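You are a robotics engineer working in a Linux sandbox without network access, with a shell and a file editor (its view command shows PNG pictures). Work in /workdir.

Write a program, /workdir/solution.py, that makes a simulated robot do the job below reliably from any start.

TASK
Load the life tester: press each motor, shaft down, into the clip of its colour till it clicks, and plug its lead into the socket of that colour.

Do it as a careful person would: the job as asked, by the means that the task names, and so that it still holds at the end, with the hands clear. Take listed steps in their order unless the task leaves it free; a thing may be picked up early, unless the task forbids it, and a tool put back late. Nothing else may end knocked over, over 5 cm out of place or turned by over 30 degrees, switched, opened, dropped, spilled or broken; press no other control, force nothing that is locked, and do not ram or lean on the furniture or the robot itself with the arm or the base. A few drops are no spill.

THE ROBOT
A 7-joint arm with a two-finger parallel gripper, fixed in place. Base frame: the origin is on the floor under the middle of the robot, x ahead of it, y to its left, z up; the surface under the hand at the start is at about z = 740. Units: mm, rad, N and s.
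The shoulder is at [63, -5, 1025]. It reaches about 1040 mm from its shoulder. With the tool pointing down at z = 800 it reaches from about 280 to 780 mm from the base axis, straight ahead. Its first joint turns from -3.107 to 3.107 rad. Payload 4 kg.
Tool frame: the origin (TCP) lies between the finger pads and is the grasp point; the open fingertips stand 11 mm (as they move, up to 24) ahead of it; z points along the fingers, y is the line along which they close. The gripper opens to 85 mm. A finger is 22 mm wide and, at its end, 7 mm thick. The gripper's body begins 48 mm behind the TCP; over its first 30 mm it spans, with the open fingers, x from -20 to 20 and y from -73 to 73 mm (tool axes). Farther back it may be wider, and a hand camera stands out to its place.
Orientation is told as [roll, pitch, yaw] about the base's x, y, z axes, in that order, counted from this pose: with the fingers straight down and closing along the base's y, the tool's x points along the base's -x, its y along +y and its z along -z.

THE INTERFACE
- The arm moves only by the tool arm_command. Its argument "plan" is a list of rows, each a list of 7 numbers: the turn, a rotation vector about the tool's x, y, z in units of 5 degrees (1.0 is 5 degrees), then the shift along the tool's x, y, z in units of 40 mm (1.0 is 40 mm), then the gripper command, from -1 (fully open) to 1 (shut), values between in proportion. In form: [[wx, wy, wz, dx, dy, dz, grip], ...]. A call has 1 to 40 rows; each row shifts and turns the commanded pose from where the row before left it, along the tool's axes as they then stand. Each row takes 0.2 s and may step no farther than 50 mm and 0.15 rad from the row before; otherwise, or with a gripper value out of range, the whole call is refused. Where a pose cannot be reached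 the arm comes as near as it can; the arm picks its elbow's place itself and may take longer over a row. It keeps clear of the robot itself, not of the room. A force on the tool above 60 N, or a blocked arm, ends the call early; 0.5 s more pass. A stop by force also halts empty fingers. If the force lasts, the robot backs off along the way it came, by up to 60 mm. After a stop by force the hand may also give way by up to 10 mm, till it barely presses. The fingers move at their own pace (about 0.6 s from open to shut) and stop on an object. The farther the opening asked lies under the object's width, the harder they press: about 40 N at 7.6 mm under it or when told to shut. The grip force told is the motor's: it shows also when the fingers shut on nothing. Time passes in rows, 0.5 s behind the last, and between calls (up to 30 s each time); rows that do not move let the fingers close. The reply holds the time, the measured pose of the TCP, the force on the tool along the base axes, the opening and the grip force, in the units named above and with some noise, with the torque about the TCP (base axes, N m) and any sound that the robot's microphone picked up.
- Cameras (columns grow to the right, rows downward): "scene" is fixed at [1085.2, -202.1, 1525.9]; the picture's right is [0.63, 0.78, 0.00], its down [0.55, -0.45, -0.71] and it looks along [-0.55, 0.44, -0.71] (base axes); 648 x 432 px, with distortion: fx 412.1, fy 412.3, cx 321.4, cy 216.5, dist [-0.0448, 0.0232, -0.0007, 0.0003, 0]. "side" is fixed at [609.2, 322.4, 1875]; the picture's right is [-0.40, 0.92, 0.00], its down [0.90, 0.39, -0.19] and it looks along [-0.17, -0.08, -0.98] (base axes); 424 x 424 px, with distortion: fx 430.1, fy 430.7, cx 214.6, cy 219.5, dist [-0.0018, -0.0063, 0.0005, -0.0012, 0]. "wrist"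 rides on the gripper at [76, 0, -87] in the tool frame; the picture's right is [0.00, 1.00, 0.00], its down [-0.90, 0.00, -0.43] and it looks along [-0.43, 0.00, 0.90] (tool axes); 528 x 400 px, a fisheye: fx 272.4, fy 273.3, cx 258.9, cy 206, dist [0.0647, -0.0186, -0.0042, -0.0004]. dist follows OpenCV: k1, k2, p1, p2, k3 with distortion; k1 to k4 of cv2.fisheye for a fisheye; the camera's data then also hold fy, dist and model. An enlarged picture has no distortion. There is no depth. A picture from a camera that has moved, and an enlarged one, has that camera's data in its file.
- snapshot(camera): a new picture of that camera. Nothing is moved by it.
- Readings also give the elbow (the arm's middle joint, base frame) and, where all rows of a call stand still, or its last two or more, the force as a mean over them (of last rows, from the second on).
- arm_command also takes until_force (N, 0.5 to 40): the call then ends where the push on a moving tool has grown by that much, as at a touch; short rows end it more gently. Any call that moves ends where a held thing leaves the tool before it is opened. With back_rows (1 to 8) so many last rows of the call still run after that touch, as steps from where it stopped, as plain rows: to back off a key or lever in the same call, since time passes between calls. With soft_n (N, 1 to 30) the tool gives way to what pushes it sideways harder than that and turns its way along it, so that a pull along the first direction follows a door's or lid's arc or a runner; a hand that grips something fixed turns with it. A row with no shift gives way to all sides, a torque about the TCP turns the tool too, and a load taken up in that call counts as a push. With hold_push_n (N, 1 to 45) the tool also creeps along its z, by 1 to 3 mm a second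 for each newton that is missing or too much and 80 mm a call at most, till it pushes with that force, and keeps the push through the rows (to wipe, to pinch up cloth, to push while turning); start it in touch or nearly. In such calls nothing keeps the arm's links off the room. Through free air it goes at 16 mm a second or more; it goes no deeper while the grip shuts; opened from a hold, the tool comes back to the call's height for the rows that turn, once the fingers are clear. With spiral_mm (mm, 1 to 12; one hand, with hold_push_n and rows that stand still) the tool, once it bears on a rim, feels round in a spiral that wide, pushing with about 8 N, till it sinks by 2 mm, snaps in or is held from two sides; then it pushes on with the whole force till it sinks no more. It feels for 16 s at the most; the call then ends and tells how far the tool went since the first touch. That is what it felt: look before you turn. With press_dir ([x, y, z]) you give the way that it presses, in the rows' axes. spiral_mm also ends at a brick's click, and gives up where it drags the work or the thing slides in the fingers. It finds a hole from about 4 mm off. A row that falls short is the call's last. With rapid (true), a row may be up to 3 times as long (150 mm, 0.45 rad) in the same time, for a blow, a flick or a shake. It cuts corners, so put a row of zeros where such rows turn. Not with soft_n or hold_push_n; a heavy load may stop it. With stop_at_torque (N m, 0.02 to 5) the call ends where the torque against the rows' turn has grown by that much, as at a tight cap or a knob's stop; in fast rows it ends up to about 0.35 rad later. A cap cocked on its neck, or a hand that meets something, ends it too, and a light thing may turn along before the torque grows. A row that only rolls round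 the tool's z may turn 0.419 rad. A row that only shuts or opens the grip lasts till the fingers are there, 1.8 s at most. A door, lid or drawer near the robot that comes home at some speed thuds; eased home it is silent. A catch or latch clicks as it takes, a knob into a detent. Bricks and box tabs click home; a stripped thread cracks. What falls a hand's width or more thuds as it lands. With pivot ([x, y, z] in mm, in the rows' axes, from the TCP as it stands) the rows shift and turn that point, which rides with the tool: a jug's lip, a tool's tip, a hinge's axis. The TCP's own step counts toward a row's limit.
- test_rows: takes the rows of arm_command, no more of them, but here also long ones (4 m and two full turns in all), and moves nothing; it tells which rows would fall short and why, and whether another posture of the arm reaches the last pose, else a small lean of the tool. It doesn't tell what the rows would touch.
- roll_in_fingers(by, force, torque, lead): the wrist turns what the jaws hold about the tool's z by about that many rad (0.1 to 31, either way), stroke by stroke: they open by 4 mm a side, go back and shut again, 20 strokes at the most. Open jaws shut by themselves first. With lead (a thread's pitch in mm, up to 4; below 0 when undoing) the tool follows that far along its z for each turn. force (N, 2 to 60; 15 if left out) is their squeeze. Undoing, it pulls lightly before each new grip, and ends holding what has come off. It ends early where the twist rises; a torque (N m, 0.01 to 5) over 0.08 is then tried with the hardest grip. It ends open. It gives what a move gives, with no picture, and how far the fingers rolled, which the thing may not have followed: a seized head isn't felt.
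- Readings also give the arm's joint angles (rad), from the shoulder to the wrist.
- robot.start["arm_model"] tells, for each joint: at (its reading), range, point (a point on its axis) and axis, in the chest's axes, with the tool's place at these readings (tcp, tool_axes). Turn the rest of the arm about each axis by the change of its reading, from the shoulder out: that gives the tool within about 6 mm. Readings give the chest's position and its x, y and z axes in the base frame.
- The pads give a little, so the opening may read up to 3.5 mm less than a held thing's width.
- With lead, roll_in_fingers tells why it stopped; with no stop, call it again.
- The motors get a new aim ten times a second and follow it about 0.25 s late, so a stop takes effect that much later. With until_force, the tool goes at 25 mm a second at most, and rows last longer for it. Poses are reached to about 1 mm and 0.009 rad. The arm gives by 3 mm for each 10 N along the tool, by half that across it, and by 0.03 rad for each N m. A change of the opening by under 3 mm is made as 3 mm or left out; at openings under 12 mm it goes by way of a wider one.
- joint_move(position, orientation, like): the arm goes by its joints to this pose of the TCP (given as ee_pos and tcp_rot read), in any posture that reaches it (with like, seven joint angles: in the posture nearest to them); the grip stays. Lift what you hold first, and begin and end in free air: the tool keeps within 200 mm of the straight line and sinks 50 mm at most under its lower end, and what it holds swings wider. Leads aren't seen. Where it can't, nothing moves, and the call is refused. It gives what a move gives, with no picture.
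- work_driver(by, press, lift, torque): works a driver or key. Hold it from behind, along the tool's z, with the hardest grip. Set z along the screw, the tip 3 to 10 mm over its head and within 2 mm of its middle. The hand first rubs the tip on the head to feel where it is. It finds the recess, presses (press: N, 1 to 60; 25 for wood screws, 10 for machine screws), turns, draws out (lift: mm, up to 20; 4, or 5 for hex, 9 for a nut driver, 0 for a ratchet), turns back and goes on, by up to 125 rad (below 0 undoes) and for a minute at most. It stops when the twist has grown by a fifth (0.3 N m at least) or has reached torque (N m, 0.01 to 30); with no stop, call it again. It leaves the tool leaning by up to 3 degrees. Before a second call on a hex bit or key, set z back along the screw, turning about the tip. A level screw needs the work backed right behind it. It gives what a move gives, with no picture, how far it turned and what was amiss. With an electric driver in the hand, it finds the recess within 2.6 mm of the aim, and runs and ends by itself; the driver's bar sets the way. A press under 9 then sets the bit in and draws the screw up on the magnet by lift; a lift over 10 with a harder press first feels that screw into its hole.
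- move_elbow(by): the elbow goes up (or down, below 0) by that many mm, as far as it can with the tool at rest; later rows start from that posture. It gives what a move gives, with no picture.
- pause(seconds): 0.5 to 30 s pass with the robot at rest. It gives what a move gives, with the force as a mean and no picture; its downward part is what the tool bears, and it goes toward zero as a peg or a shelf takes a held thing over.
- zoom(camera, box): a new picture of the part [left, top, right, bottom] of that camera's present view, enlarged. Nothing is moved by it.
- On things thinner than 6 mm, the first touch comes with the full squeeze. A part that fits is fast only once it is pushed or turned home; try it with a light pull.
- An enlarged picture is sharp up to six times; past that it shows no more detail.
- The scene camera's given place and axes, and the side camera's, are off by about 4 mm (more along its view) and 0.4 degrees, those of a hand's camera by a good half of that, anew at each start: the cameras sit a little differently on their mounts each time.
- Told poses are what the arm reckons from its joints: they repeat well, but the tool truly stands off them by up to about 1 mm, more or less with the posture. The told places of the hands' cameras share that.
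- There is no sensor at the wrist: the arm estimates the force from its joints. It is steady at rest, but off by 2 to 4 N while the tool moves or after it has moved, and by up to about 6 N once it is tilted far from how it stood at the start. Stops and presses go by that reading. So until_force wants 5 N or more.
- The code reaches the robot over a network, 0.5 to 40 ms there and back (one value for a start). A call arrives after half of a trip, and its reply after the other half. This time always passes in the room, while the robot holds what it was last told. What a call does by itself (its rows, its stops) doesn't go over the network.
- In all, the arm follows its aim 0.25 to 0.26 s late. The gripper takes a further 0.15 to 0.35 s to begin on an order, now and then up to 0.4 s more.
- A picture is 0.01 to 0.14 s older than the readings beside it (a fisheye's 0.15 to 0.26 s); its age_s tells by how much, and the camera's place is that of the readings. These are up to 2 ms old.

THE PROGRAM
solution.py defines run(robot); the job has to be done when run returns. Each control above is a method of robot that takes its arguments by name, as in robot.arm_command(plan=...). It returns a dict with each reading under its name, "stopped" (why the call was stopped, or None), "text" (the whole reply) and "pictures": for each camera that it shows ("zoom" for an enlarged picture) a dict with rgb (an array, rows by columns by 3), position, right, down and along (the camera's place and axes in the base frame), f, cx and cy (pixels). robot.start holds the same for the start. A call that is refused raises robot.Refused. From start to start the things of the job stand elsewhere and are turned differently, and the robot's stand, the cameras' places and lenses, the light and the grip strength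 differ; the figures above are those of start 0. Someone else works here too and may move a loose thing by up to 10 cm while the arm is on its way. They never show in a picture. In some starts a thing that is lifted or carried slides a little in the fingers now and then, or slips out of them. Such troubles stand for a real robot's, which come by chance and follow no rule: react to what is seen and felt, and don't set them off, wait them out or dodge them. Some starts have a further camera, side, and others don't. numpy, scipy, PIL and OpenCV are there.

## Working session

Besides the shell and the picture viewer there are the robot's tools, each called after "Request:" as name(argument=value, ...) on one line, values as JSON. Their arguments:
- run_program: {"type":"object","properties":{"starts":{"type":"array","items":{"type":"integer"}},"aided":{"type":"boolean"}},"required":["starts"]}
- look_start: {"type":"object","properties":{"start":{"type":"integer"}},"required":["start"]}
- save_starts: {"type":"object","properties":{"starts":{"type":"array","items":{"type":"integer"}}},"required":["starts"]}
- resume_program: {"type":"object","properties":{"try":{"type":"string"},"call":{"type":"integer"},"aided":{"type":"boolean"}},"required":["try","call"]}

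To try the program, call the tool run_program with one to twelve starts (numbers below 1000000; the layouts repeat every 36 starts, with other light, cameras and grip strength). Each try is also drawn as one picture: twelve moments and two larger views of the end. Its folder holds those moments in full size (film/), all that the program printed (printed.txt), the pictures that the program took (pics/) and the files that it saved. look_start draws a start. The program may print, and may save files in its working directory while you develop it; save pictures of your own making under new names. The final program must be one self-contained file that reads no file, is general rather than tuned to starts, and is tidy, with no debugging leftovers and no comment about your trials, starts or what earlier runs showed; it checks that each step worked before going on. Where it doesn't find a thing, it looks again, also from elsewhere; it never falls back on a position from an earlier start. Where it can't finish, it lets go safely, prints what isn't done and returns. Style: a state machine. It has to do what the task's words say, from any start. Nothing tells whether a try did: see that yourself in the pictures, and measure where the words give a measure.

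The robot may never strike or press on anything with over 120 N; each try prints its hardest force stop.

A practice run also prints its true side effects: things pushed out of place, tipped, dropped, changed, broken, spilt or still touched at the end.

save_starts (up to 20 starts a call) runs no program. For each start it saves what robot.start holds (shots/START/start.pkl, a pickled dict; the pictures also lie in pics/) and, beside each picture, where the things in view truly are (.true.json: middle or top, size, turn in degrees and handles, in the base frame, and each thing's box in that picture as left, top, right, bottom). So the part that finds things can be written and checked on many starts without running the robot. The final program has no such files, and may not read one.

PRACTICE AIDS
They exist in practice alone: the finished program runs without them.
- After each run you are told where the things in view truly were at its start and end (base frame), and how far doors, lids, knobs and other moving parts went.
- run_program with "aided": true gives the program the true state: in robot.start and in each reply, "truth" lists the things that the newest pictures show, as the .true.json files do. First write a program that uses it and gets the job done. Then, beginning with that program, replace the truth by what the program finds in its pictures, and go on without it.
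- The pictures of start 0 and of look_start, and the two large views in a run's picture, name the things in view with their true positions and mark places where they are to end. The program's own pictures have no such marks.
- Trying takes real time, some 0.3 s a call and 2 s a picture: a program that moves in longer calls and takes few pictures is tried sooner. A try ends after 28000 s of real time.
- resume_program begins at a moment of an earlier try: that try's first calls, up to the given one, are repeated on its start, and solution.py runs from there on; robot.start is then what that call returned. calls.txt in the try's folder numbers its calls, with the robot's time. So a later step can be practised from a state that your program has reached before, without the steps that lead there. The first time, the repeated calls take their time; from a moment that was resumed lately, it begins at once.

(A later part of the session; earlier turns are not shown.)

```bash
cd /workdir && cat src/a_base.py src/b_shapes.py src/d_find.py
```

```text
"""Load the life tester: press each motor into the clip of its colour, then plug its lead in.

Units are mm, rad, N and s; colour hues are in degrees.
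"""
import re
from collections import Counter, namedtuple
from functools import cache, cached_property
from itertools import combinations, islice, product

import cv2
import numpy as np
from scipy.optimize import linear_sum_assignment
from scipy.spatial import ConvexHull
from scipy.spatial.transform import Rotation as Rot

UP = np.array([0.0, 0.0, 1.0])
BENCH = 740.0
# Each paint's hue, how far below and above that it may lie, and the saturation at which it counts as pale.
HUES = {"red": (0, 5, 8, 0.22), "orange": (16, 8, 11, 0.26), "yellow": (39, 11, 14, 0.3),
        "green": (132, 30, 30, 0.22), "blue": (225, 24, 24, 0.22)}
LEAD_HUE = (350, 14, 7, 0.22)
COLOURS = (*HUES, "black")


# ---------------------------------------------------------------- geometry

def unit(v):
    return np.asarray(v, float) / np.linalg.norm(v, axis=-1, keepdims=True)


def wrap(angle):
    return (angle + np.pi) % (2 * np.pi) - np.pi


def level(heading):
    return np.array([np.cos(heading), np.sin(heading), 0.0])


def heading_of(v):
    return np.arctan2(v[1], v[0])


def turn(rotvec):
    return Rot.from_rotvec(rotvec).as_matrix()


def ramp(x, zero, one):
    return np.clip((x - zero) / (one - zero), 0, 1)


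def grid(xs, ys=(0,), zs=(0,)):
    return np.array(list(product(xs, ys, zs)), float)


class Pose:
    """A place and three axes (the columns of R)."""

    def __init__(self, p, R):
        self.p, self.R = np.array(p, float), np.array(R, float)

    def __call__(self, local):
        return np.asarray(local, float) @ self.R.T + self.p

    def __mul__(self, other):
        return Pose(self(other.p), self.R @ other.R)

    def local(self, points):
        return (np.asarray(points, float) - self.p) @ self.R

    def inverse(self):
        return Pose(-self.p @ self.R, self.R.T)

    def nudged(self, x):
        """Shifted by x[:3] and turned by x[3:], both in its own axes."""
        return self * Pose(x[:3], turn(x[3:]))

    @property
    def heading(self):
        return heading_of(self.R[:, 0])


def upright(p, heading):
    return Pose(p, turn(UP * heading))


# ---------------------------------------------------------------- shapes of things

def block(x, y, z, bevel=0.0):
    """The corners of a box with the given ranges and bevelled edges."""
    corners = np.array(list(product(sorted(x), sorted(y), sorted(z))), float)
    inward = np.sign(corners.mean(0) - corners)
    return np.concatenate([corners + bevel * inward * (1 - keep) for keep in np.eye(3)])


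def lathe(profile, axis=0, sides=32):
    """The corners of a turned part, from (place along the axis, radius) pairs."""
    a = np.arange(sides) * 2 * np.pi / sides
    rings = [np.stack([0 * a + s, r * np.cos(a), r * np.sin(a)], 1) for s, r in profile]
    return np.roll(np.concatenate(rings), axis, 1)


class Shape:
    """A thing made of convex parts, each with the name of its paint."""

    def __init__(self, *parts, spacing=1.5):
        self.parts, self.spacing = parts, spacing
        self.paints = np.array([paint for paint, _ in parts] + ["air"])
        self.hulls = [ConvexHull(corners) for _, corners in parts]
        self.planes = [np.unique(hull.equations.round(6), axis=0) for hull in self.hulls]

    @cached_property
    def edges(self):
        """Points along all edges, and the edges' directions there."""
        points, ways = [], []
        for hull in self.hulls:
            for face, k in product(range(len(hull.simplices)), range(3)):
                other = hull.neighbors[face, k]
                if face < other and hull.equations[face, :3] @ hull.equations[other, :3] < 0.9999:
                    a, b = hull.points[np.delete(hull.simplices[face], k)]
                    n = max(1, round(np.linalg.norm(b - a) / self.spacing))
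                    points += [a + (b - a) * (i + 0.5) / n for i in range(n)]
                    ways += [b - a] * n
        return np.array(points), np.array(ways)

    def cast(self, eye, points):
        """The paint first met from the eye toward each point, and at what share of the way."""
        depths = []
        for planes in self.planes:
            slope = (points - eye) @ planes[:, :3].T + 1e-12
            share = -(planes[:, :3] @ eye + planes[:, 3]) / slope
            enter, leave = np.where(slope < 0, share, 0).max(1), np.where(slope > 0, share, np.inf).min(1)
            depths.append(np.where(enter < leave, enter, np.inf))
        depths = np.array(depths + [np.full(len(points), 1e6)])
        return self.paints[depths.argmin(0)], depths.min(0)

    def outline(self, eye):
        """The visible borders between paints: points, directions across, and the paints on both sides."""
        points, ways = self.edges
        across = unit(np.cross(ways, points - eye))
        (a, depth_a), (b, depth_b) = (self.cast(eye, points + side * across) for side in (0.03, -0.03))
        keep = (a != b) & (np.minimum(depth_a, depth_b) > 1 - 1.5 / np.linalg.norm(eye))
        return points[keep], across[keep], a[keep], b[keep]


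# A motor's x runs from the middle of its cap's back to the shaft; a plug's from its shoulder to the nose.
MOTOR_RADIUS, MOTOR_BODY = 12.3, 27.0
PLUG_WIDTH, PLUG_HEIGHT, PLUG_NOSE, BAND = 15.0, 12.0, 8.0, -16.0


@cache
def motor_shape(colour):
    return Shape((colour, lathe([(0, 11.7), (0.7, 12.4), (6, 12.4)])),
                 ("metal", lathe([(6, 12.2), (25.7, 12.2), (MOTOR_BODY, 10.9)])),
                 ("metal", lathe([(MOTOR_BODY, 1), (38, 1)], sides=8)),
                 ("lead", lathe([(-10, 1.3), (-3, 1.3)], sides=8)))


@cache
def plug_shape(colour):
    return Shape(("white", block((-21, 0), (-7.5, 7.5), (-6, 6), 1)),
                 ("white", block((-1, PLUG_NOSE), (-4.5, 4.5), (-3.05, 3.05), 0.75)),
                 (colour, block((BAND - 1.4, BAND + 1.4), (-7.55, 7.55), (-6.05, 6.05))),
                 ("lead", lathe([(-28, 1.3), (-21, 1.3)], sides=8)), spacing=1.0)


def motor_bulk(pose, margin=0.0):
    return pose(block((-margin, MOTOR_BODY + margin), *[(-MOTOR_RADIUS - margin, MOTOR_RADIUS + margin)] * 2))


def plug_bulk(pose, margin=0.0):
    return pose(block((-21 - margin, PLUG_NOSE + margin), *[(-PLUG_WIDTH / 2 - margin, PLUG_WIDTH / 2 + margin)] * 2))


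# The tester's x runs from its sockets to its back, and its origin is in the middle of the clips' rims.
PITCH, RIM_HEIGHT, CLIP_HEIGHT, CLIP_RADIUS = 62.0, 70.5, 20.5, 17.83
FACE, SOCKET_HEIGHT = -40.0, 27.5
# How high a cap stands over the rim with the motor home, and with it loose in the clip's mouth.
CAP_HOME, CAP_LOOSE = 18.5, 20.5
SLOTS = PITCH * (2.5 - np.arange(6))
CLIP = lathe([(-CLIP_HEIGHT, CLIP_RADIUS), (-0.7, CLIP_RADIUS), (0, CLIP_RADIUS - 0.7)], axis=2)
CASE = ((FACE, 80.0), (-188.5, 188.5), (-RIM_HEIGHT, -CLIP_HEIGHT))


def clips_shape(colours, places):
    return Shape(*((colour, CLIP + [0, y, 0]) for colour, y in zip(colours, places)), spacing=2.5)


def stood(height):
    """The pose in a clip's frame of a motor whose cap is so high."""
    return Pose(UP * height, turn([0, np.pi / 2, 0]))


@cache
def loaded_shape(colour, height):
    return Shape((colour, CLIP), *((paint, stood(height)(corners)) for paint, corners in motor_shape(colour).parts[:2]))


def socket_shape(colour):
    """A socket's opening, at the origin, and the stripe above it."""
    return Shape(("black", block((0, 0.02), (-5.2, 5.2), (-3.67, 3.67))),
                 (colour, block((0, 0.02), (-18, 18), (14.2, 20.1))), spacing=0.7)


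CAMERA = np.array([76.0, 0.0, -86.8])
CAMERA_AXES = np.array([[0, 1, 0], unit([-0.904, 0, -0.427]), unit([-0.427, 0, 0.904])]).T
OPEN = 85.0
PAD_TIP = [(-11, -4), (-8.6, -0.5), (0, 0), (8.6, -0.5), (11, -4)]


def fingertip(width):
    """How far the fingertips stand ahead of the TCP at that opening."""
    return 24 - 13 * ((width - 11) / 74) ** 2


def hand_boxes(width):
    """The hand as boxes (x, y and z ranges) in the tool's frame: the pads first, the camera and wrist last."""
    tip, gap = fingertip(width), width / 2
    finger = [(11, gap, gap + 7.5, tip - 38, tip), (8, gap + 1, gap + 13, tip - 38, tip - 9),
              (14, gap + 2, gap + 22, tip - 58, tip - 30), (20, gap + 1, gap + 33, -78, tip - 50)]
    boxes = [((-x, x), sorted((side * y0, side * y1)), (z0, z1)) for x, y0, y1, z0, z1 in finger for side in (-1, 1)]
    return np.array(boxes + [((-20, 20), (-gap - 1, gap + 1), (-78, min(tip - 66, -48))), ((-38, 38), (-48, 48), (-165, -78)),
                             ((-60, -30), (-30, 30), (-135, -92)), ((58, 94), (-18, 18), (-140, -70)),
                             ((-48, 80), (-48, 48), (-290, -138))])


@cache
def pads_shape(width):
    """The finger pads: their inner faces are dark, and their rims paler."""
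    side = [(-11, -37.3), *PAD_TIP, (11, -37.3)]
    parts = [(paint, np.array([(x, sign * (width / 2 + y), fingertip(width) + z) for x, z in side for y in ys]))
             for paint, ys in (("black", (-0.02, 0)), ("metal", (0, 6.3))) for sign in (-1, 1)]
    return Shape(*parts, spacing=1.0)


@cache
def hand_points(width):
    """Points all over the hand, in the tool's frame."""
    clouds = [pads_shape(width).edges[0][::3]]
    for k, box in enumerate(hand_boxes(width)[2:]):
        cloud = grid(*(np.linspace(low, high, 2 + int((high - low) / (5 if k < 4 else 11))) for low, high in box))
        clouds.append(cloud[(np.isclose(cloud, box[:, 0]) | np.isclose(cloud, box[:, 1])).any(1)])
    return np.concatenate(clouds)

# ---------------------------------------------------------------- finding things

def camera_place(view, tool):
    """Where the hand's camera sits in the tool's frame, judged by the open fingers in its picture."""
    pads, steps = pads_shape(OPEN), np.arange(-8, 8.1)
    rough, _ = slide(view, pads, tool, grid(steps, steps, (-4, 0, 4)) @ view.pose.R.T)
    seen, share = fit([view], pads, rough, (3, 3, 3, 0, 0, 0), (2, 1, 0.7, 0.5))
    return CAMERA - tool.local(seen.p) if share > 0.4 else None


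def clip_row(view):
    """The clips that stand in a row in this view: the row's direction, and their places by colour."""
    marks = [(colour, place) for colour in COLOURS
             for place, _ in view.blobs(view.paint(colour) > 0.5, BENCH + RIM_HEIGHT - 8, 450, 1900)]
    best, row = 2.0, None
    for (colour_a, a), (colour_b, b) in combinations(marks, 2):
        span = np.linalg.norm(b - a)
        steps = round(span / PITCH)
        if colour_a == colour_b or not 1 <= steps <= 5 or abs(span - steps * PITCH) > 12:
            continue
        members, score = {}, 0.0
        for colour, place in marks:
            k = round((place - a) @ (b - a) / span ** 2 * steps)
            miss = np.linalg.norm(place - a - (b - a) * k / steps)
            if 0 <= k <= steps and miss < 10 and colour not in members:
                members[colour] = place
                score += 1 - miss / 30
        if score > best:
            best, row = score, (unit(b - a), members)
    return row


def rough_tester(row):
    """The pose of the middle of a row of clips, facing the robot."""
    along, members = row
    middle = np.mean(list(members.values()), 0)
    back = np.cross(along, UP)
    return upright([*middle[:2], BENCH + RIM_HEIGHT], heading_of(back * np.sign(back @ middle)))


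def best_matches(view, shape, anchor, places, pitch):
    """The best pose of a shape with its anchor point at one of these places, and the best that faces the other way."""
    middle, turns = places.mean(0), Rot.from_euler("ZY", grid(np.arange(24) * np.pi / 12, [pitch])[:, :2]).as_matrix()
    matches = sorted((slide(view, shape, Pose(middle - R @ anchor, R), places - middle, gap=1.4) for R in turns),
                     key=lambda one: -one[1])
    reverse = next(one for one in matches if abs(wrap(one[0].heading - matches[0][0].heading)) > 2.1)
    return [pose for pose, match in (matches[0], reverse) if match > max(0.2, 0.6 * matches[0][1])]


def match_of(view, shape, pose, gap=0.9):
    return slide(view, shape, pose, np.zeros((1, 3)), gap)[1]


def roll_of(pose):
    """How far a thing is turned about its x from lying flat, either way up."""
    return wrap(2 * np.arctan2(pose.R[2, 1], pose.R[2, 2])) / 2


def settle_motor(view, shape, pose):
    """Fits a motor on the bench from a pose of about the right height and pitch, and gives its match."""
    pose, _ = fit([view], shape, pose, (3, 3, 0.3, 0, 0.01, 0.15), (3, 2, 1.2))
    pose, _ = fit([view], shape, pose, (2, 2, 1.5, 0, 0.04, 0.05), (1.2, 0.8))
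    return pose, match_of(view, shape, pose)


def spots(view, pixels, z, spacing=1.5):
    """The places of these pixels at that height, thinned out."""
    return np.unique((view.at_height(pixels, z)[:, :2] / spacing).round(), axis=0) @ np.eye(2, 3) * spacing + UP * z


def find_motors(view, colour):
    """Motors of that colour that may lie or lean in this view, as (pose, match), the likeliest first."""
    mask = np.uint8(view.paint(colour) > 0.55)
    if colour == "black":
        mask &= cv2.dilate(np.uint8(view.paint("lead") > 0.5), view.disc(26))
    shape, found = motor_shape(colour), []
    for _, pixels in view.blobs(cv2.erode(mask, view.disc(3)), BENCH + MOTOR_RADIUS, 6, 900):
        fits = []
        for pitch in (0, 0.3, 0.6):
            places = spots(view, pixels, BENCH + MOTOR_RADIUS * np.cos(pitch) + 23 * np.sin(pitch))
            near = np.unique((places[:, None] + grid((-1.5, 0, 1.5), (-1.5, 0, 1.5))).reshape(-1, 3), axis=0)
            settled = (settle_motor(view, shape, pose) for pose in best_matches(view, shape, [3, 0, 0], near, pitch))
            fits += [(pose, match - 0.12 * pitch) for pose, match in settled]
            if any(match > 0.5 for _, match in fits):
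                break
        found += sorted(fits, key=lambda one: -one[1])[:1]
    return sorted(found, key=lambda one: -one[1])


def lifted(view, pose, lift):
    """A plug's pose moved along the line of sight till it is so high over the bench."""
    ray = pose([BAND, 0, 0]) - view.pose.p
    lowest = min(pose(corners)[:, 2].min() for _, corners in plug_shape("black").parts[:2])
    return Pose(pose.p + ray * (BENCH + lift - lowest) / ray[2], pose.R)


def settle_plug(view, shape, pose, lift):
    """Fits a plug that its lead may hold on any edge; gives it with a rating."""
    fits = []
    for roll in np.arange(4) * np.pi / 4:
        guess, _ = fit([view], shape, lifted(view, pose.nudged([0, 0, 0, roll, 0, 0]), lift),
                       (*[2 + lift / 4] * 3, 0.15, 0.15, 0.15), (2.5, 1.5, 1))
        guess, share = fit([view], shape, guess if lift else lifted(view, guess, 0), (1, 1, 1, 0.2, 0.1, 0.1), (1, 0.6))
        fits.append((guess, share + match_of(view, shape, guess, 0.4) - 0.06 * (lift > 0)))
    return max(fits, key=lambda one: one[1])


def band_colour(view, plug):
    corner = np.array([np.inf, PLUG_WIDTH / 2, PLUG_HEIGHT / 2])
    ring = plug(lathe([(BAND, 10)]).clip(-corner, corner))
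    facing = unit(ring - plug([BAND, 0, 0])) @ unit(view.pose.p - plug.p)
    pixels = view.project(ring[None, facing > 0.5 * facing.max()])
    return max(COLOURS, key=lambda colour: view.sample(view.paint(colour), pixels).sum())


def find_plugs(view, colour):
    """Plugs of that colour that may lie, lean or hang in this view, as (pose, match), the likeliest first."""
    white = (cv2.morphologyEx(view.whiteness, cv2.MORPH_TOPHAT, view.disc(26)) > 0.6) & (view.hsv[2] > 1.1 * view.grey)
    white &= view.smooth[..., 1] < 1.08 * view.smooth[..., 2]
    white = cv2.morphologyEx(cv2.morphologyEx(np.uint8(white), cv2.MORPH_OPEN, view.disc(1.5)), cv2.MORPH_CLOSE, view.disc(7))
    band = np.uint8(view.paint(colour) > (0.05 if colour == "black" else 0.3)) & white
    band = cv2.morphologyEx(band, cv2.MORPH_CLOSE, view.disc(3))
    shape, found, steps = plug_shape(colour), [], np.arange(-7.5, 7.6, 1.5)
    pitches = (0, -0.45, 0.45, -0.9, 0.9, 1.5)
    turns = Rot.from_euler("ZYX", grid(np.arange(24) * np.pi / 12, pitches, np.arange(3) * np.pi / 3)).as_matrix()
    for place, _ in view.blobs(band, BENCH + PLUG_HEIGHT, 6, 170):
        guesses = [slide(view, shape, lifted(view, Pose(place - R[:, 0] * BAND, R), 0), grid(steps, steps), gap=1.4) for R in turns]
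        guesses = [pose for pose, _ in sorted(guesses, key=lambda guess: -guess[1])]
        tried = [(next(pose for pose in guesses if abs(pose.R[2, 0] + np.sin(pitch)) < 0.1), 0) for pitch in pitches]
        tried += [(guesses[0], lift) for lift in (10, 22)]
        pose, _ = max((settle_plug(view, shape, pose, lift) for pose, lift in tried), key=lambda one: one[1])
        if band_colour(view, pose) == colour:
            found.append((pose, match_of(view, shape, pose)))
    return sorted(found, key=lambda one: -one[1])


def refind_motor(view, colour, pose):
    """A motor close to where it was seen before, and its match."""
    shape, steps = motor_shape(colour), np.arange(-10, 10.1)
    return settle_motor(view, shape, slide(view, shape, pose, grid(steps, steps))[0])


def refind_plug(view, colour, pose):
    return next(iter(find_plugs(view, colour)), (pose, 0.0))


def lead_over(view, points):
    """How many of these points a lead covers in the picture."""
    return (view.sample(view.paint("lead"), view.project(points[None])) > 0.55).sum()


def lead_before(view, socket):
    return lead_over(view, socket(grid([-2], np.arange(-9, 9.1), np.arange(-7, 7.1)))) > 8


def lead_across(view, motor):
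    return lead_over(view, motor(grid(np.arange(7, 26), np.arange(-9, 9.1), [9]))) > 8


def lead_under(view, motor):
    return lead_over(view, motor(grid(MOTOR_BODY + np.arange(1, 14), np.arange(-9, 9.1)))) > 1


def in_clip(view, colour, clip):
    """The pose of a clip with its motor in it, and the match."""
    steps, fits = np.arange(-4, 4.1), []
    for height in (CAP_HOME, CAP_LOOSE):
        shape = loaded_shape(colour, height)
        pose, share = fit([view], shape, slide(view, shape, clip, grid(steps, steps))[0], (1.5, 1.5, 0.5, 0, 0, 0), (2, 1, 0.7))
        fits.append((pose, (share + match_of(view, shape, pose, 0.4)) / 2))
    return max(fits, key=lambda one: one[1])


def in_socket(view, colour, socket):
    """The pose of a plug that sticks in its socket, and the match."""
    return slide(view, plug_shape(colour), socket, grid(np.arange(-9, 2, 0.25), np.arange(-2, 2.1)) @ socket.R.T, gap=0.5)


def in_fingers(view, shape, held):
    """The pose in the tool's frame of a held thing that may have slid or swung, if it can be made out."""
    def rated(pose, doubt):
        pose, share = fit([view], shape, pose, doubt, (1.5, 1, 0.6))
        return share + match_of(view, shape, pose, 0.5), share, view.tool.inverse() * pose

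    unmoved = rated(view.tool * held, (0.7, 0.3, 0.7, 0, 0.01, 0.005))
    steps, contact = np.arange(-12, 12.1), Pose([0, 0, fingertip(view.width) - 6], np.eye(3))
    shifts = grid(steps, [0], steps) @ view.tool.R.T
    swung = [view.tool * contact.nudged([0, 0, 0, 0, pitch, 0]) * contact.inverse() * held
             for pitch in np.linspace(-1.5, 1.5, 21)]
    guesses = sorted((slide(view, shape, pose, shifts, gap=0.6) for pose in swung), key=lambda guess: -guess[1])
    moved = max((rated(pose, (2, 0.3, 2, 0, 0.1, 0.01)) for pose, _ in guesses[:5]), key=lambda one: one[0])
    dbg('in_fingers', np.array(unmoved[:2]) * 10, np.array(moved[:2]) * 10, held.local(moved[2].p), round(float((held.R.T @ moved[2].R)[2, 0]), 2))  #dbg
    if moved[0] > unmoved[0] + 0.15:
        return moved[2] if moved[1] > 0.55 else None
    return unmoved[2] if unmoved[1] > 0.35 else None
```

```bash
cd /workdir && cat src/c_view.py src/e_arm.py
```

```text
# ---------------------------------------------------------------- pictures

def tint_of(picture):
    """The colour cast of a picture that mostly shows the grey bench."""
    rgb = np.asarray(picture["rgb"], float).reshape(-1, 3)
    pale = rgb[(rgb.min(1) > 0.7 * rgb.max(1)) & (rgb.max(1) > 50)]
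    colour = np.median(pale, 0) if len(pale) else np.ones(3)
    return colour / colour.mean()


class View:
    """A picture with its camera, whose axes are right, down and along."""

    def __init__(self, picture, place=None, tool=None, width=OPEN, tint=1.0):
        self.rgb = np.float32(np.asarray(picture["rgb"]) / 255 / tint).clip(0, 1)
        axes = np.array([picture[k] for k in ("right", "down", "along")]).T
        self.pose = Pose(picture["position"] if place is None else place, axes)
        self.focal = np.array([picture["f"], picture.get("fy", picture["f"])])
        self.centre = np.array([picture["cx"], picture["cy"]])
        self.model, self.dist = picture.get("model"), picture.get("dist")
        self.size = np.array(self.rgb.shape[1::-1])
        self.tool, self.width, self.maps = tool, width, {}

    def _stretch(self, r):
        terms = self.dist if self.model == "fisheye" else self.dist[:2] if self.model else ()
        return 1 + sum(k * r ** (2 * i + 2) for i, k in enumerate(terms))

    def project(self, points):
        c = self.pose.local(points)
        off = np.hypot(c[..., :1], c[..., 1:2]) + 1e-9
        angle = np.minimum(np.arctan2(off, c[..., 2:]), 1.4 if self.model == "fisheye" else 1.0)
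        r = angle if self.model == "fisheye" else np.tan(angle)
        return c[..., :2] / off * r * self._stretch(r) * self.focal + self.centre

    def rays(self, pixels):
        xy = (np.asarray(pixels, float) - self.centre) / self.focal
        r = seen = np.linalg.norm(xy, axis=-1, keepdims=True) + 1e-9
        for _ in range(6):
            r = seen / self._stretch(r)
        angle = r if self.model == "fisheye" else np.arctan(r)
        return np.concatenate([xy / seen * np.sin(angle), np.cos(angle)], -1) @ self.pose.R.T

    def at_height(self, pixels, z):
        d = self.rays(pixels)
        return self.pose.p + d * (z - self.pose.p[2]) / np.minimum(d[..., 2:], -0.05)

    def scale(self, point):
        """Pixels to the millimetre at that point."""
        return self.focal[0] / np.linalg.norm(point - self.pose.p)

    @staticmethod
    def sample(image, pixels):
        """The image at a table of pixels."""
        return cv2.remap(image, pixels.astype(np.float32), None, cv2.INTER_LINEAR, borderMode=cv2.BORDER_REPLICATE)

    def shows(self, points):
        """Which points are in the picture and not behind the hand."""
        pixels = self.project(points)
        inside = ((pixels > 3) & (pixels < self.size - 4)).all(-1)
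        return inside & (self.sample(self.hand_mask, pixels.reshape(len(pixels), -1, 2)).reshape(inside.shape) == 0)

    def mask_of(self, parts):
        mask = np.zeros(self.size[::-1], np.uint8)
        for corners in parts:
            cv2.fillConvexPoly(mask, cv2.convexHull(self.project(corners).round().astype(np.int32)), 1)
        return mask

    @cached_property
    def hand_mask(self):
        boxes = hand_boxes(self.width)[:9] if self.tool else []
        return self.mask_of(self.tool(block(*(box + [-0.5, 0.5]))) for box in boxes)

    @cached_property
    def smooth(self):
        return cv2.GaussianBlur(self.rgb, (0, 0), 0.7)

    @cached_property
    def lab(self):
        return cv2.cvtColor(self.smooth, cv2.COLOR_RGB2Lab)

    @cached_property
    def hsv(self):
        return cv2.split(cv2.cvtColor(self.smooth, cv2.COLOR_RGB2HSV))

    @cached_property
    def grey(self):
        """The brightness of the pale ground."""
        _, saturation, value = self.hsv
        pale = (saturation < 0.3) & (self.hand_mask == 0)
        return float(np.median(value[pale])) if pale.any() else 0.5

    @cached_property
    def whiteness(self):
        """Rises by about 1 from any other paint to white, in the shade too."""
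        return np.log(self.smooth.min(2) + 0.03) / 0.35

    def paint(self, name):
        """How much each pixel looks like that paint, from 0 to 1."""
        if name not in self.maps:
            hue, saturation, value = self.hsv
            if name in HUES or name == "lead":
                middle, below, above, pale = HUES.get(name, LEAD_HUE)
                off = (hue - middle + 180) % 360 - 180
                like = ramp(off / np.where(off < 0, -below, above), 1.4, 0.6)
                like *= ramp(saturation, pale, pale + 0.28) * ramp(value, 0.05, 0.12)
            elif name == "black":
                like = ramp(value / self.grey, 0.75, 0.25) * ramp(saturation * value, 0.13, 0.06)
            else:
                like = ramp(value - self.grey, 0.08, 0.22) * ramp(saturation, 0.3, 0.15)
            self.maps[name] = like.astype(np.float32)
        return self.maps[name]

    def disc(self, size, z=BENCH):
        """A round brush of that many mm."""
        pixels = 2 * int(size * self.scale(self.at_height(self.size / 2, z)) / 2) + 1
        return cv2.getStructuringElement(cv2.MORPH_ELLIPSE, (pixels, pixels))

    def blobs(self, mask, z, least, most):
        """Middles and pixels of the mask's patches whose areas at that height lie between these."""
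        count, labels, stats, middles = cv2.connectedComponentsWithStats(np.uint8((mask > 0) & (self.hand_mask == 0)))
        places = self.at_height(middles, z)
        areas = stats[:, 4] * (np.linalg.norm(places - self.pose.p, axis=1) / self.focal[0]) ** 2
        return [(places[k], np.argwhere(labels == k)[:, ::-1]) for k in range(1, count) if least < areas[k] < most]


def contrast(view, pixels_a, pixels_b, a, b):
    """How well pairs of pixels look like a border between the paints a and b (a row for each border)."""
    score = np.zeros(pixels_a.shape[:2], np.float32)
    for name in {*a, *b} - {"air", "metal"}:
        image = view.whiteness if name == "white" else view.paint(name)
        sign = (a == name) * 1 - (b == name)
        score += sign[:, None] * (view.sample(image, pixels_a) - view.sample(image, pixels_b))
    plain = np.isin(a, ("air", "metal")) & np.isin(b, ("air", "metal"))
    if plain.any():
        step = np.linalg.norm(view.sample(view.lab, pixels_a[plain]) - view.sample(view.lab, pixels_b[plain]), axis=2)
        score[plain] = np.minimum(step / 25, 0.6)
    return np.clip(score, -1, 1)


def seen_outline(view, shape, pose):
    """The shape's outline as far as this view shows it."""
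    outline = shape.outline(pose.local(view.pose.p))
    keep = view.shows(pose(outline[0])) if len(outline[0]) else []
    return [part[keep] for part in outline]


def slide(view, shape, pose, shifts, gap=1.0):
    """The best of these shifts of a pose, and how well the outline matches there, from 0 to 1."""
    points, across, a, b = seen_outline(view, shape, pose)
    if len(points) < 20:
        return pose, 0.0
    sides = (view.project(pose(points + side * across)[:, None] + shifts) for side in (gap, -gap))
    scores = contrast(view, *sides, a, b).mean(0)
    return Pose(pose.p + shifts[scores.argmax()], pose.R), float(scores.max())


def find_edges(view, shape, pose, reach):
    """For points of the outline: the nearest fitting edge in the picture, and the way across it."""
    points, across, a, b = seen_outline(view, shape, pose)
    if not len(points):
        return points, np.zeros((0, 2)), np.zeros((0, 2)), np.zeros(0, bool)
    pixels = view.project(pose(points))
    normals = unit(view.project(pose(points + 0.2 * across)) - pixels)
    scale = view.scale(pose.p)
    span, gap = max(reach * scale, 1.5), max(0.6 * scale, 2.0)
    steps = np.arange(-span - 1.5, span + 1.6, 0.5)
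    line, normal = pixels[:, None] + normals[:, None] * steps[:, None], normals[:, None]
    step = np.linalg.norm(view.sample(view.lab, line + normal) - view.sample(view.lab, line - normal), axis=2)
    step *= ramp(contrast(view, line + gap * normal, line - gap * normal, a, b), -0.1, 0.3)
    peak = (step * np.exp(-0.5 * (steps / span) ** 2))[:, 3:-3].argmax(1) + 3
    near = peak[:, None] + np.arange(-3, 4)
    strength = np.take_along_axis(step, near, 1)
    weights = np.maximum(strength - 0.5 * strength.max(1, keepdims=True), 1e-9)
    offset = (weights * steps[near]).sum(1) / weights.sum(1)
    return points, pixels + normals * offset[:, None], normals, strength[:, 3] > 2.5


def fit(views, shape, pose, doubt, reaches):
    """Moves a pose, doubtful by so much along and about its axes, onto the pictures' edges.

    Also gives the share of the outline that lies on an edge in the end.
    """
    doubt, x, share = np.array(doubt, float), np.zeros(6), 0.0
    for reach in reaches:
        seen = [(view, *find_edges(view, shape, pose.nudged(x * doubt), reach)) for view in views]
        found = np.concatenate([part[-1] for part in seen])
        if found.sum() < 10:
            return pose, 0.0
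        scale = np.concatenate([np.full(len(points), view.scale(pose.p)) for view, points, *_ in seen])

        def misses(y):
            at = pose.nudged(y * doubt)
            return np.concatenate([((view.project(at(points)) - edges) * normals).sum(1)
                                   for view, points, edges, normals, _ in seen])

        miss, move = misses(x), np.zeros(6)
        slopes = np.stack([(misses(x + 0.01 * e) - miss) / 0.01 for e in np.eye(6)], 1)
        for _ in range(8):
            weights = 0.3 * found / (1 + ((miss + slopes @ move) / np.maximum(0.5, reach * scale / 3)) ** 2)
            move = -np.linalg.solve(slopes.T @ (slopes * weights[:, None]) + np.eye(6), slopes.T @ (miss * weights) + x)
        x = x + move
        share = np.mean(found & (np.abs(misses(x)) < np.maximum(1.0, 0.3 * scale)))
    return pose.nudged(x * doubt), float(share)


# ---------------------------------------------------------------- the arm

# A station is a pose of the tool as (x, y, z, heading, roll, tilt). The heading is that of the camera's
# side, and the tilt swings the fingers from straight down toward it. A path is a list of stations.
FLIP = np.diag([1.0, -1.0, -1.0])
TRAVEL_HEIGHT = 930.0
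SPARE = 0.12
# Where the mast of the robot's stand rises, which the arm has to keep off.
MAST = np.array([-55.0, 165.0])


def axes_at(stations):
    return Rot.from_euler("ZXY", np.asarray(stations)[..., 3:] * [1, 1, -1]).as_matrix() @ FLIP


def pose_at(station):
    return Pose(station[:3], axes_at(station))


def station_of(pose, near=0.0):
    heading, roll, pitch = Rot.from_matrix(pose.R @ FLIP).as_euler("ZXY")
    return np.array([*pose.p, near + wrap(heading - near), roll, -pitch])


def station_with(point, angles, held):
    """The station with these angles that brings a point of the tool's frame to this place."""
    station = np.array([0, 0, 0, *angles], float)
    station[:3] = point - axes_at(station) @ held
    return station


def shifted(station, by):
    return station + [*by, 0, 0, 0]


def drawn_back(station, by):
    return shifted(station, -by * axes_at(station)[:, 2])


def at_height(station, z):
    return shifted(station, UP * (z - station[2]))


def steps_between(a, b, step, angle):
    gap = np.abs(b - a)
    return max(1, int(np.ceil(max(np.linalg.norm(gap[..., :3], axis=-1).max() / step,
                                  np.linalg.norm(gap[..., 3:], axis=-1).max() / angle))))


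def tool_in(reply):
    return Pose(reply["ee_pos"], Rot.from_euler("xyz", reply["tcp_rot"]).as_matrix() * [-1, 1, -1])


class Joints:
    """The arm's kinematics, for many postures at once."""

    def __init__(self, start):
        model, chest = start["arm_model"], Pose(start["chest position"], np.array(start["chest axes"]).T)
        self.zero, (self.low, self.high) = np.array(model["at"]), np.array(model["range"]).T
        self.points, self.axes = chest(model["point"]), unit(np.array(model["axis"]) @ chest.R.T)
        self.tool = Pose(chest(model["tcp"]), tool_in(start).R)
        self.high[0] = heading_of(MAST - self.points[0, :2])

    def forward(self, q):
        R, shift, points, axes = np.eye(3)[None], np.zeros((len(q), 3)), [], []
        for point, axis, angles in zip(self.points, self.axes, (q - self.zero).T):
            points.append(R @ point + shift)
            axes.append(R @ axis + 0 * shift)
            R = R @ turn(np.outer(angles, axis))
            shift = points[-1] - R @ point
        return R @ self.tool.p + shift, R @ self.tool.R, np.stack(points, 1), np.stack(axes, 1)

    def follow(self, q, stations, rounds):
        """The postures that the least joint motion leads to, and what each has to spare to its limits."""
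        aim = axes_at(stations)
        for _ in range(rounds):
            p, R, points, axes = self.forward(q)
            miss = np.hstack([(stations[:, :3] - p) / 300, Rot.from_matrix(aim @ R.transpose(0, 2, 1)).as_rotvec()])
            Jt = np.concatenate([np.cross(axes, p[:, None] - points) / 300, axes], 2)
            move = (Jt @ np.linalg.solve(Jt.transpose(0, 2, 1) @ Jt + 1e-3 * np.eye(6), miss[..., None]))[..., 0]
            q = np.clip(q + move / np.maximum(1, 2 * np.abs(move).max(1, keepdims=True)), self.low, self.high)
        off_base = (np.linalg.norm(points[:, 5, :2], axis=1) - 170) / 200
        links = np.concatenate([np.linspace(points[:, k], points[:, k + 2], 5) for k in (1, 3)] + [p[None]])
        off_mast = (np.linalg.norm(links[..., :2] - MAST, axis=2).min(0) - 85) / 200
        spare = np.min([(q - self.low).min(1), (self.high - q).min(1), off_base, off_mast], 0)
        return q, spare - 30 * np.linalg.norm(miss, axis=1)

    def spans(self, path):
        """Whether the arm is long enough for these stations."""
        shoulder, elbow, wrist = self.points[1::2]
        wrists = np.array(path)[:, :3] + axes_at(path) @ self.tool.local(wrist)
        return np.linalg.norm(wrists - shoulder, axis=1).max() < np.linalg.norm([elbow - shoulder, wrist - elbow], axis=1).sum()

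    def seeds(self, stations):
        bearing = np.arctan2(stations[:, 1], stations[:, 0] - self.points[1, 0])
        twist = wrap(stations[:, 3] - bearing)
        twists = [np.clip(twist, -2.8, 2.8), np.where(np.abs(twist) > 2, -np.sign(twist) * 2.8, twist)]
        return np.array([np.stack(np.broadcast_arrays(bearing + swing / 2, 0.8, swing, 1.3, -0.6 * swing, 1.1, roll), 1)
                         for swing in (0, -0.55, 0.55, -1.1, 1.1) for roll in twists])

    def rate(self, paths, posture=None):
        """For each path: the least that the joints have to spare, and the posture to begin in."""
        paths = np.array(paths)
        first = self.seeds(paths[:, 0]) if posture is None else np.tile(posture, (1, len(paths), 1))
        many = np.tile(paths, (len(first), 1, 1))
        first, spare = self.follow(first.reshape(-1, 7), many[:, 0], 20)
        q = first.copy()
        for k in range(paths.shape[1] - 1):
            n = steps_between(paths[:, k], paths[:, k + 1], 100, 0.3)
            for share in np.arange(1, n + 1) / n:
                live = spare > -0.1
                if live.any():
                    q[live], now = self.follow(q[live], many[live, k] * (1 - share) + many[live, k + 1] * share, 4)
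                    spare[live] = np.minimum(spare[live], now)
        spare, first = spare.reshape(-1, len(paths)), first.reshape(-1, len(paths), 7)
        best = (np.minimum(spare, 0.45) - 0.05 * np.abs(first[..., 2])).argmax(0), np.arange(len(paths))
        return spare[best], first[best]


class Arm:
    """Moves the robot, keeps its newest readings and takes its pictures."""

    def __init__(self, robot):
        self.robot, self.joints = robot, Joints(robot.start)
        self.wrist, self.camera = View(robot.start["pictures"]["wrist"]), CAMERA
        self.opening, self.clicked, self.pops, self.tints = OPEN, False, 0, []
        self.note(robot.start)
        self.aim = self.tool

    def note(self, reply):
        self.tool, self.posture = tool_in(reply), np.array(reply["joint angles"])
        self.width, self.force = reply["width"], np.array(reply.get("mean force", reply["ft_force"]))
        text = reply.get("text", "")
        for sound in re.findall("click|snap|pop", " ".join(re.findall("heard:.*", text))):
            self.clicked = sound != "pop"
            self.pops += sound == "pop"
        cut_short = bool(reply.get("stopped")) or "out of reach" in text
        if cut_short or "now the measured one" in text:
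            self.aim = self.tool
        return not cut_short

    def listen(self):
        """Forgets the last click, as a pop after it does."""
        self.clicked = False

    def row(self, to):
        step = self.aim.inverse() * to
        self.aim = to
        turned = Rot.from_matrix(step.R).as_rotvec()
        return [*(turned / np.radians(5)).tolist(), *(step.p / 40).tolist(), 1 - 2 * self.opening / OPEN]

    def move(self, *path, step=40.0, angle=0.12, rest=0, **options):
        """Goes along the path, always turning the short way, and tells whether it came to its end.

        It goes on where it was stopped only because a pinched lead slid out of fingers that still hold.
        """
        stations = [self.station]
        for to in path:
            to = station_of(pose_at(to), stations[-1][3])
            stations += list(np.linspace(stations[-1], to, steps_between(stations[-1], to, step, angle) + 1)[1:])
        stations = stations[1:] + stations[-1:] * rest
        for k in range(0, len(stations), 40):
            reply = self.robot.arm_command(plan=[self.row(pose_at(s)) for s in stations[k:k + 40]], **options)
            if not self.note(reply):
                slid = re.search(r"row (\d+): the held thing left", reply["stopped"] or "")
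                left = slid and self.width > 8 and stations[k + int(slid[1]) - 1:]
                return bool(left) and self.move(*left, step=step, angle=angle, **options)
        return True

    def aims(self, *path):
        """These stations, made up for how far the tool now stands off its aim."""
        off = self.tool.inverse() * self.aim
        return [station_of(pose_at(to) * off) for to in path]

    def adjust(self, *path, **options):
        """A short and exact move."""
        return self.move(*self.aims(*path), rest=1, **options)

    def feel(self, way, spiral):
        """Feels round for a hole that lies along this way."""
        self.stay(3, hold_push_n=10, press_dir=(way @ self.aim.R).tolist(), spiral_mm=spiral)
        self.aim = self.tool

    def push(self, way, distance):
        """Pushes what is held along a way, harder and harder till it clicks, and eases off again."""
        self.move(shifted(self.station, way * (distance + 22)), step=2, until_force=34)
        dbg('  push', self.tool.p, self.force, self.clicked)  #dbg
        for _ in range(14):
            if self.clicked or -self.force @ way > 47 or not self.move(shifted(self.station, 3 * way), rest=1):
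                break
        dbg('  push', self.tool.p, self.force, self.clicked)  #dbg
        for _ in range(4):
            if -self.force @ way > 6:
                self.move(shifted(self.station, way * (self.force @ way) / 3.5), rest=1)
        dbg('  eased', self.tool.p, self.force, self.clicked)  #dbg

    def holds_fast(self):
        """Pulls lightly upward at what is held, and tells whether it stays."""
        start, height, pops = self.station, self.tool.p[2], self.pops
        self.move(shifted(start, UP * 2.2), step=1.1, rest=2)
        risen = self.tool.p[2] - height
        dbg('  pull', round(risen, 1), self.force)  #dbg
        self.move(start, rest=1)
        fast, self.pops = risen < 0.7 and self.pops == pops, pops
        return fast

    def stay(self, rows=1, **options):
        return self.note(self.robot.arm_command(plan=[self.row(self.aim)] * rows, **options))

    def grip(self, opening):
        self.opening = opening
        self.stay()

    @property
    def station(self):
        return station_of(self.aim)

    def rise(self):
        """Goes straight up, or with the hand coming upright if that fails."""
        tries = (at_height(self.station, TRAVEL_HEIGHT) * [1, 1, 1, 1, lean, lean] for lean in (1, 0, 0))
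        return self.aim.p[2] > TRAVEL_HEIGHT - 2 or any(self.move(station, until_force=10) for station in tries)

    def travel(self, station, posture, splits=2):
        """Goes by the joints, high over the bench, and tells whether it got there."""
        pose = pose_at(station)
        try:
            reply = self.robot.joint_move(position=pose.p.tolist(), like=posture.tolist(),
                                          orientation=Rot.from_matrix(pose.R * [-1, 1, -1]).as_euler("xyz").tolist())
        except self.robot.Refused:
            between = (self.posture + posture)[None] / 2
            p, R, _, _ = self.joints.forward(between)
            halfway = at_height(station_of(Pose(p[0], R[0])), max(p[0, 2], TRAVEL_HEIGHT + 70))
            between, _ = self.joints.follow(between, halfway[None], 10)
            return splits > 0 and self.travel(halfway, between[0], splits - 1) and self.travel(station, posture, splits - 1)
        self.aim = pose
        return self.note(reply)

    def go_over(self, station, posture):
        return self.rise() and self.travel(station, posture)

    def zoom(self, point, field, of_bench=False):
        """An enlarged picture of the hand's camera that spans about so many mm round a point."""
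        self.wrist.pose = self.tool * Pose(self.camera, CAMERA_AXES)
        half = np.clip(self.wrist.focal[0] * np.arctan(field / 2 / np.linalg.norm(point - self.wrist.pose.p)), 40, 150)
        middle = np.clip(self.wrist.project(point), half, self.wrist.size - half)
        box = [int(v) for v in (*(middle - half), *(middle + half))]
        picture = self.robot.zoom(camera="wrist", box=box)["pictures"]["zoom"]
        if of_bench:
            self.tints.append(tint_of(picture))
        return View(picture, self.tool(self.camera), self.tool, self.width, np.median(self.tints, 0))

    def look(self, point, distance, field, side=0.0, lean=(0, 0, 0)):
        """A picture of a point from above, leaning about so, with the camera's side turned so far from outward."""
        outward, options = heading_of(point), []
        slants = [(slant, 0) for slant in (0, 0.15, 0.3, 0.5, -0.15)] + [(0.3, 1.57), (0.55, 1.57)]
        for (slant, across), off_axis, swing in product(slants, (0.2, 0.42), (0, -1.2, 1.2, -2.3, 2.3)):
            ray = unit(level(outward + across) * np.tan(slant) + lean - UP)
            heading = outward + side + swing
            angles = (heading, np.arcsin(ray @ level(heading + np.pi / 2)),
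                      np.arcsin(ray @ level(heading)) + 0.44 - off_axis)
            station = station_with(point - ray * distance, angles, self.camera)
            options.append((3 * abs(slant) + 0.15 * abs(swing) + 0.3 * off_axis,
                            at_height(station, max(station[2], TRAVEL_HEIGHT))))
        spare, postures = self.joints.rate([[station] for _, station in options])
        self.rise()
        for k in np.argsort([cost for cost, _ in options] + 20 * np.maximum(SPARE + 0.08 - spare, 0))[:3]:
            if self.travel(options[k][1], postures[k], splits=2 * (spare[k] > 0)):
                break
        self.stay()
        return self.zoom(point, field, of_bench=True)
```

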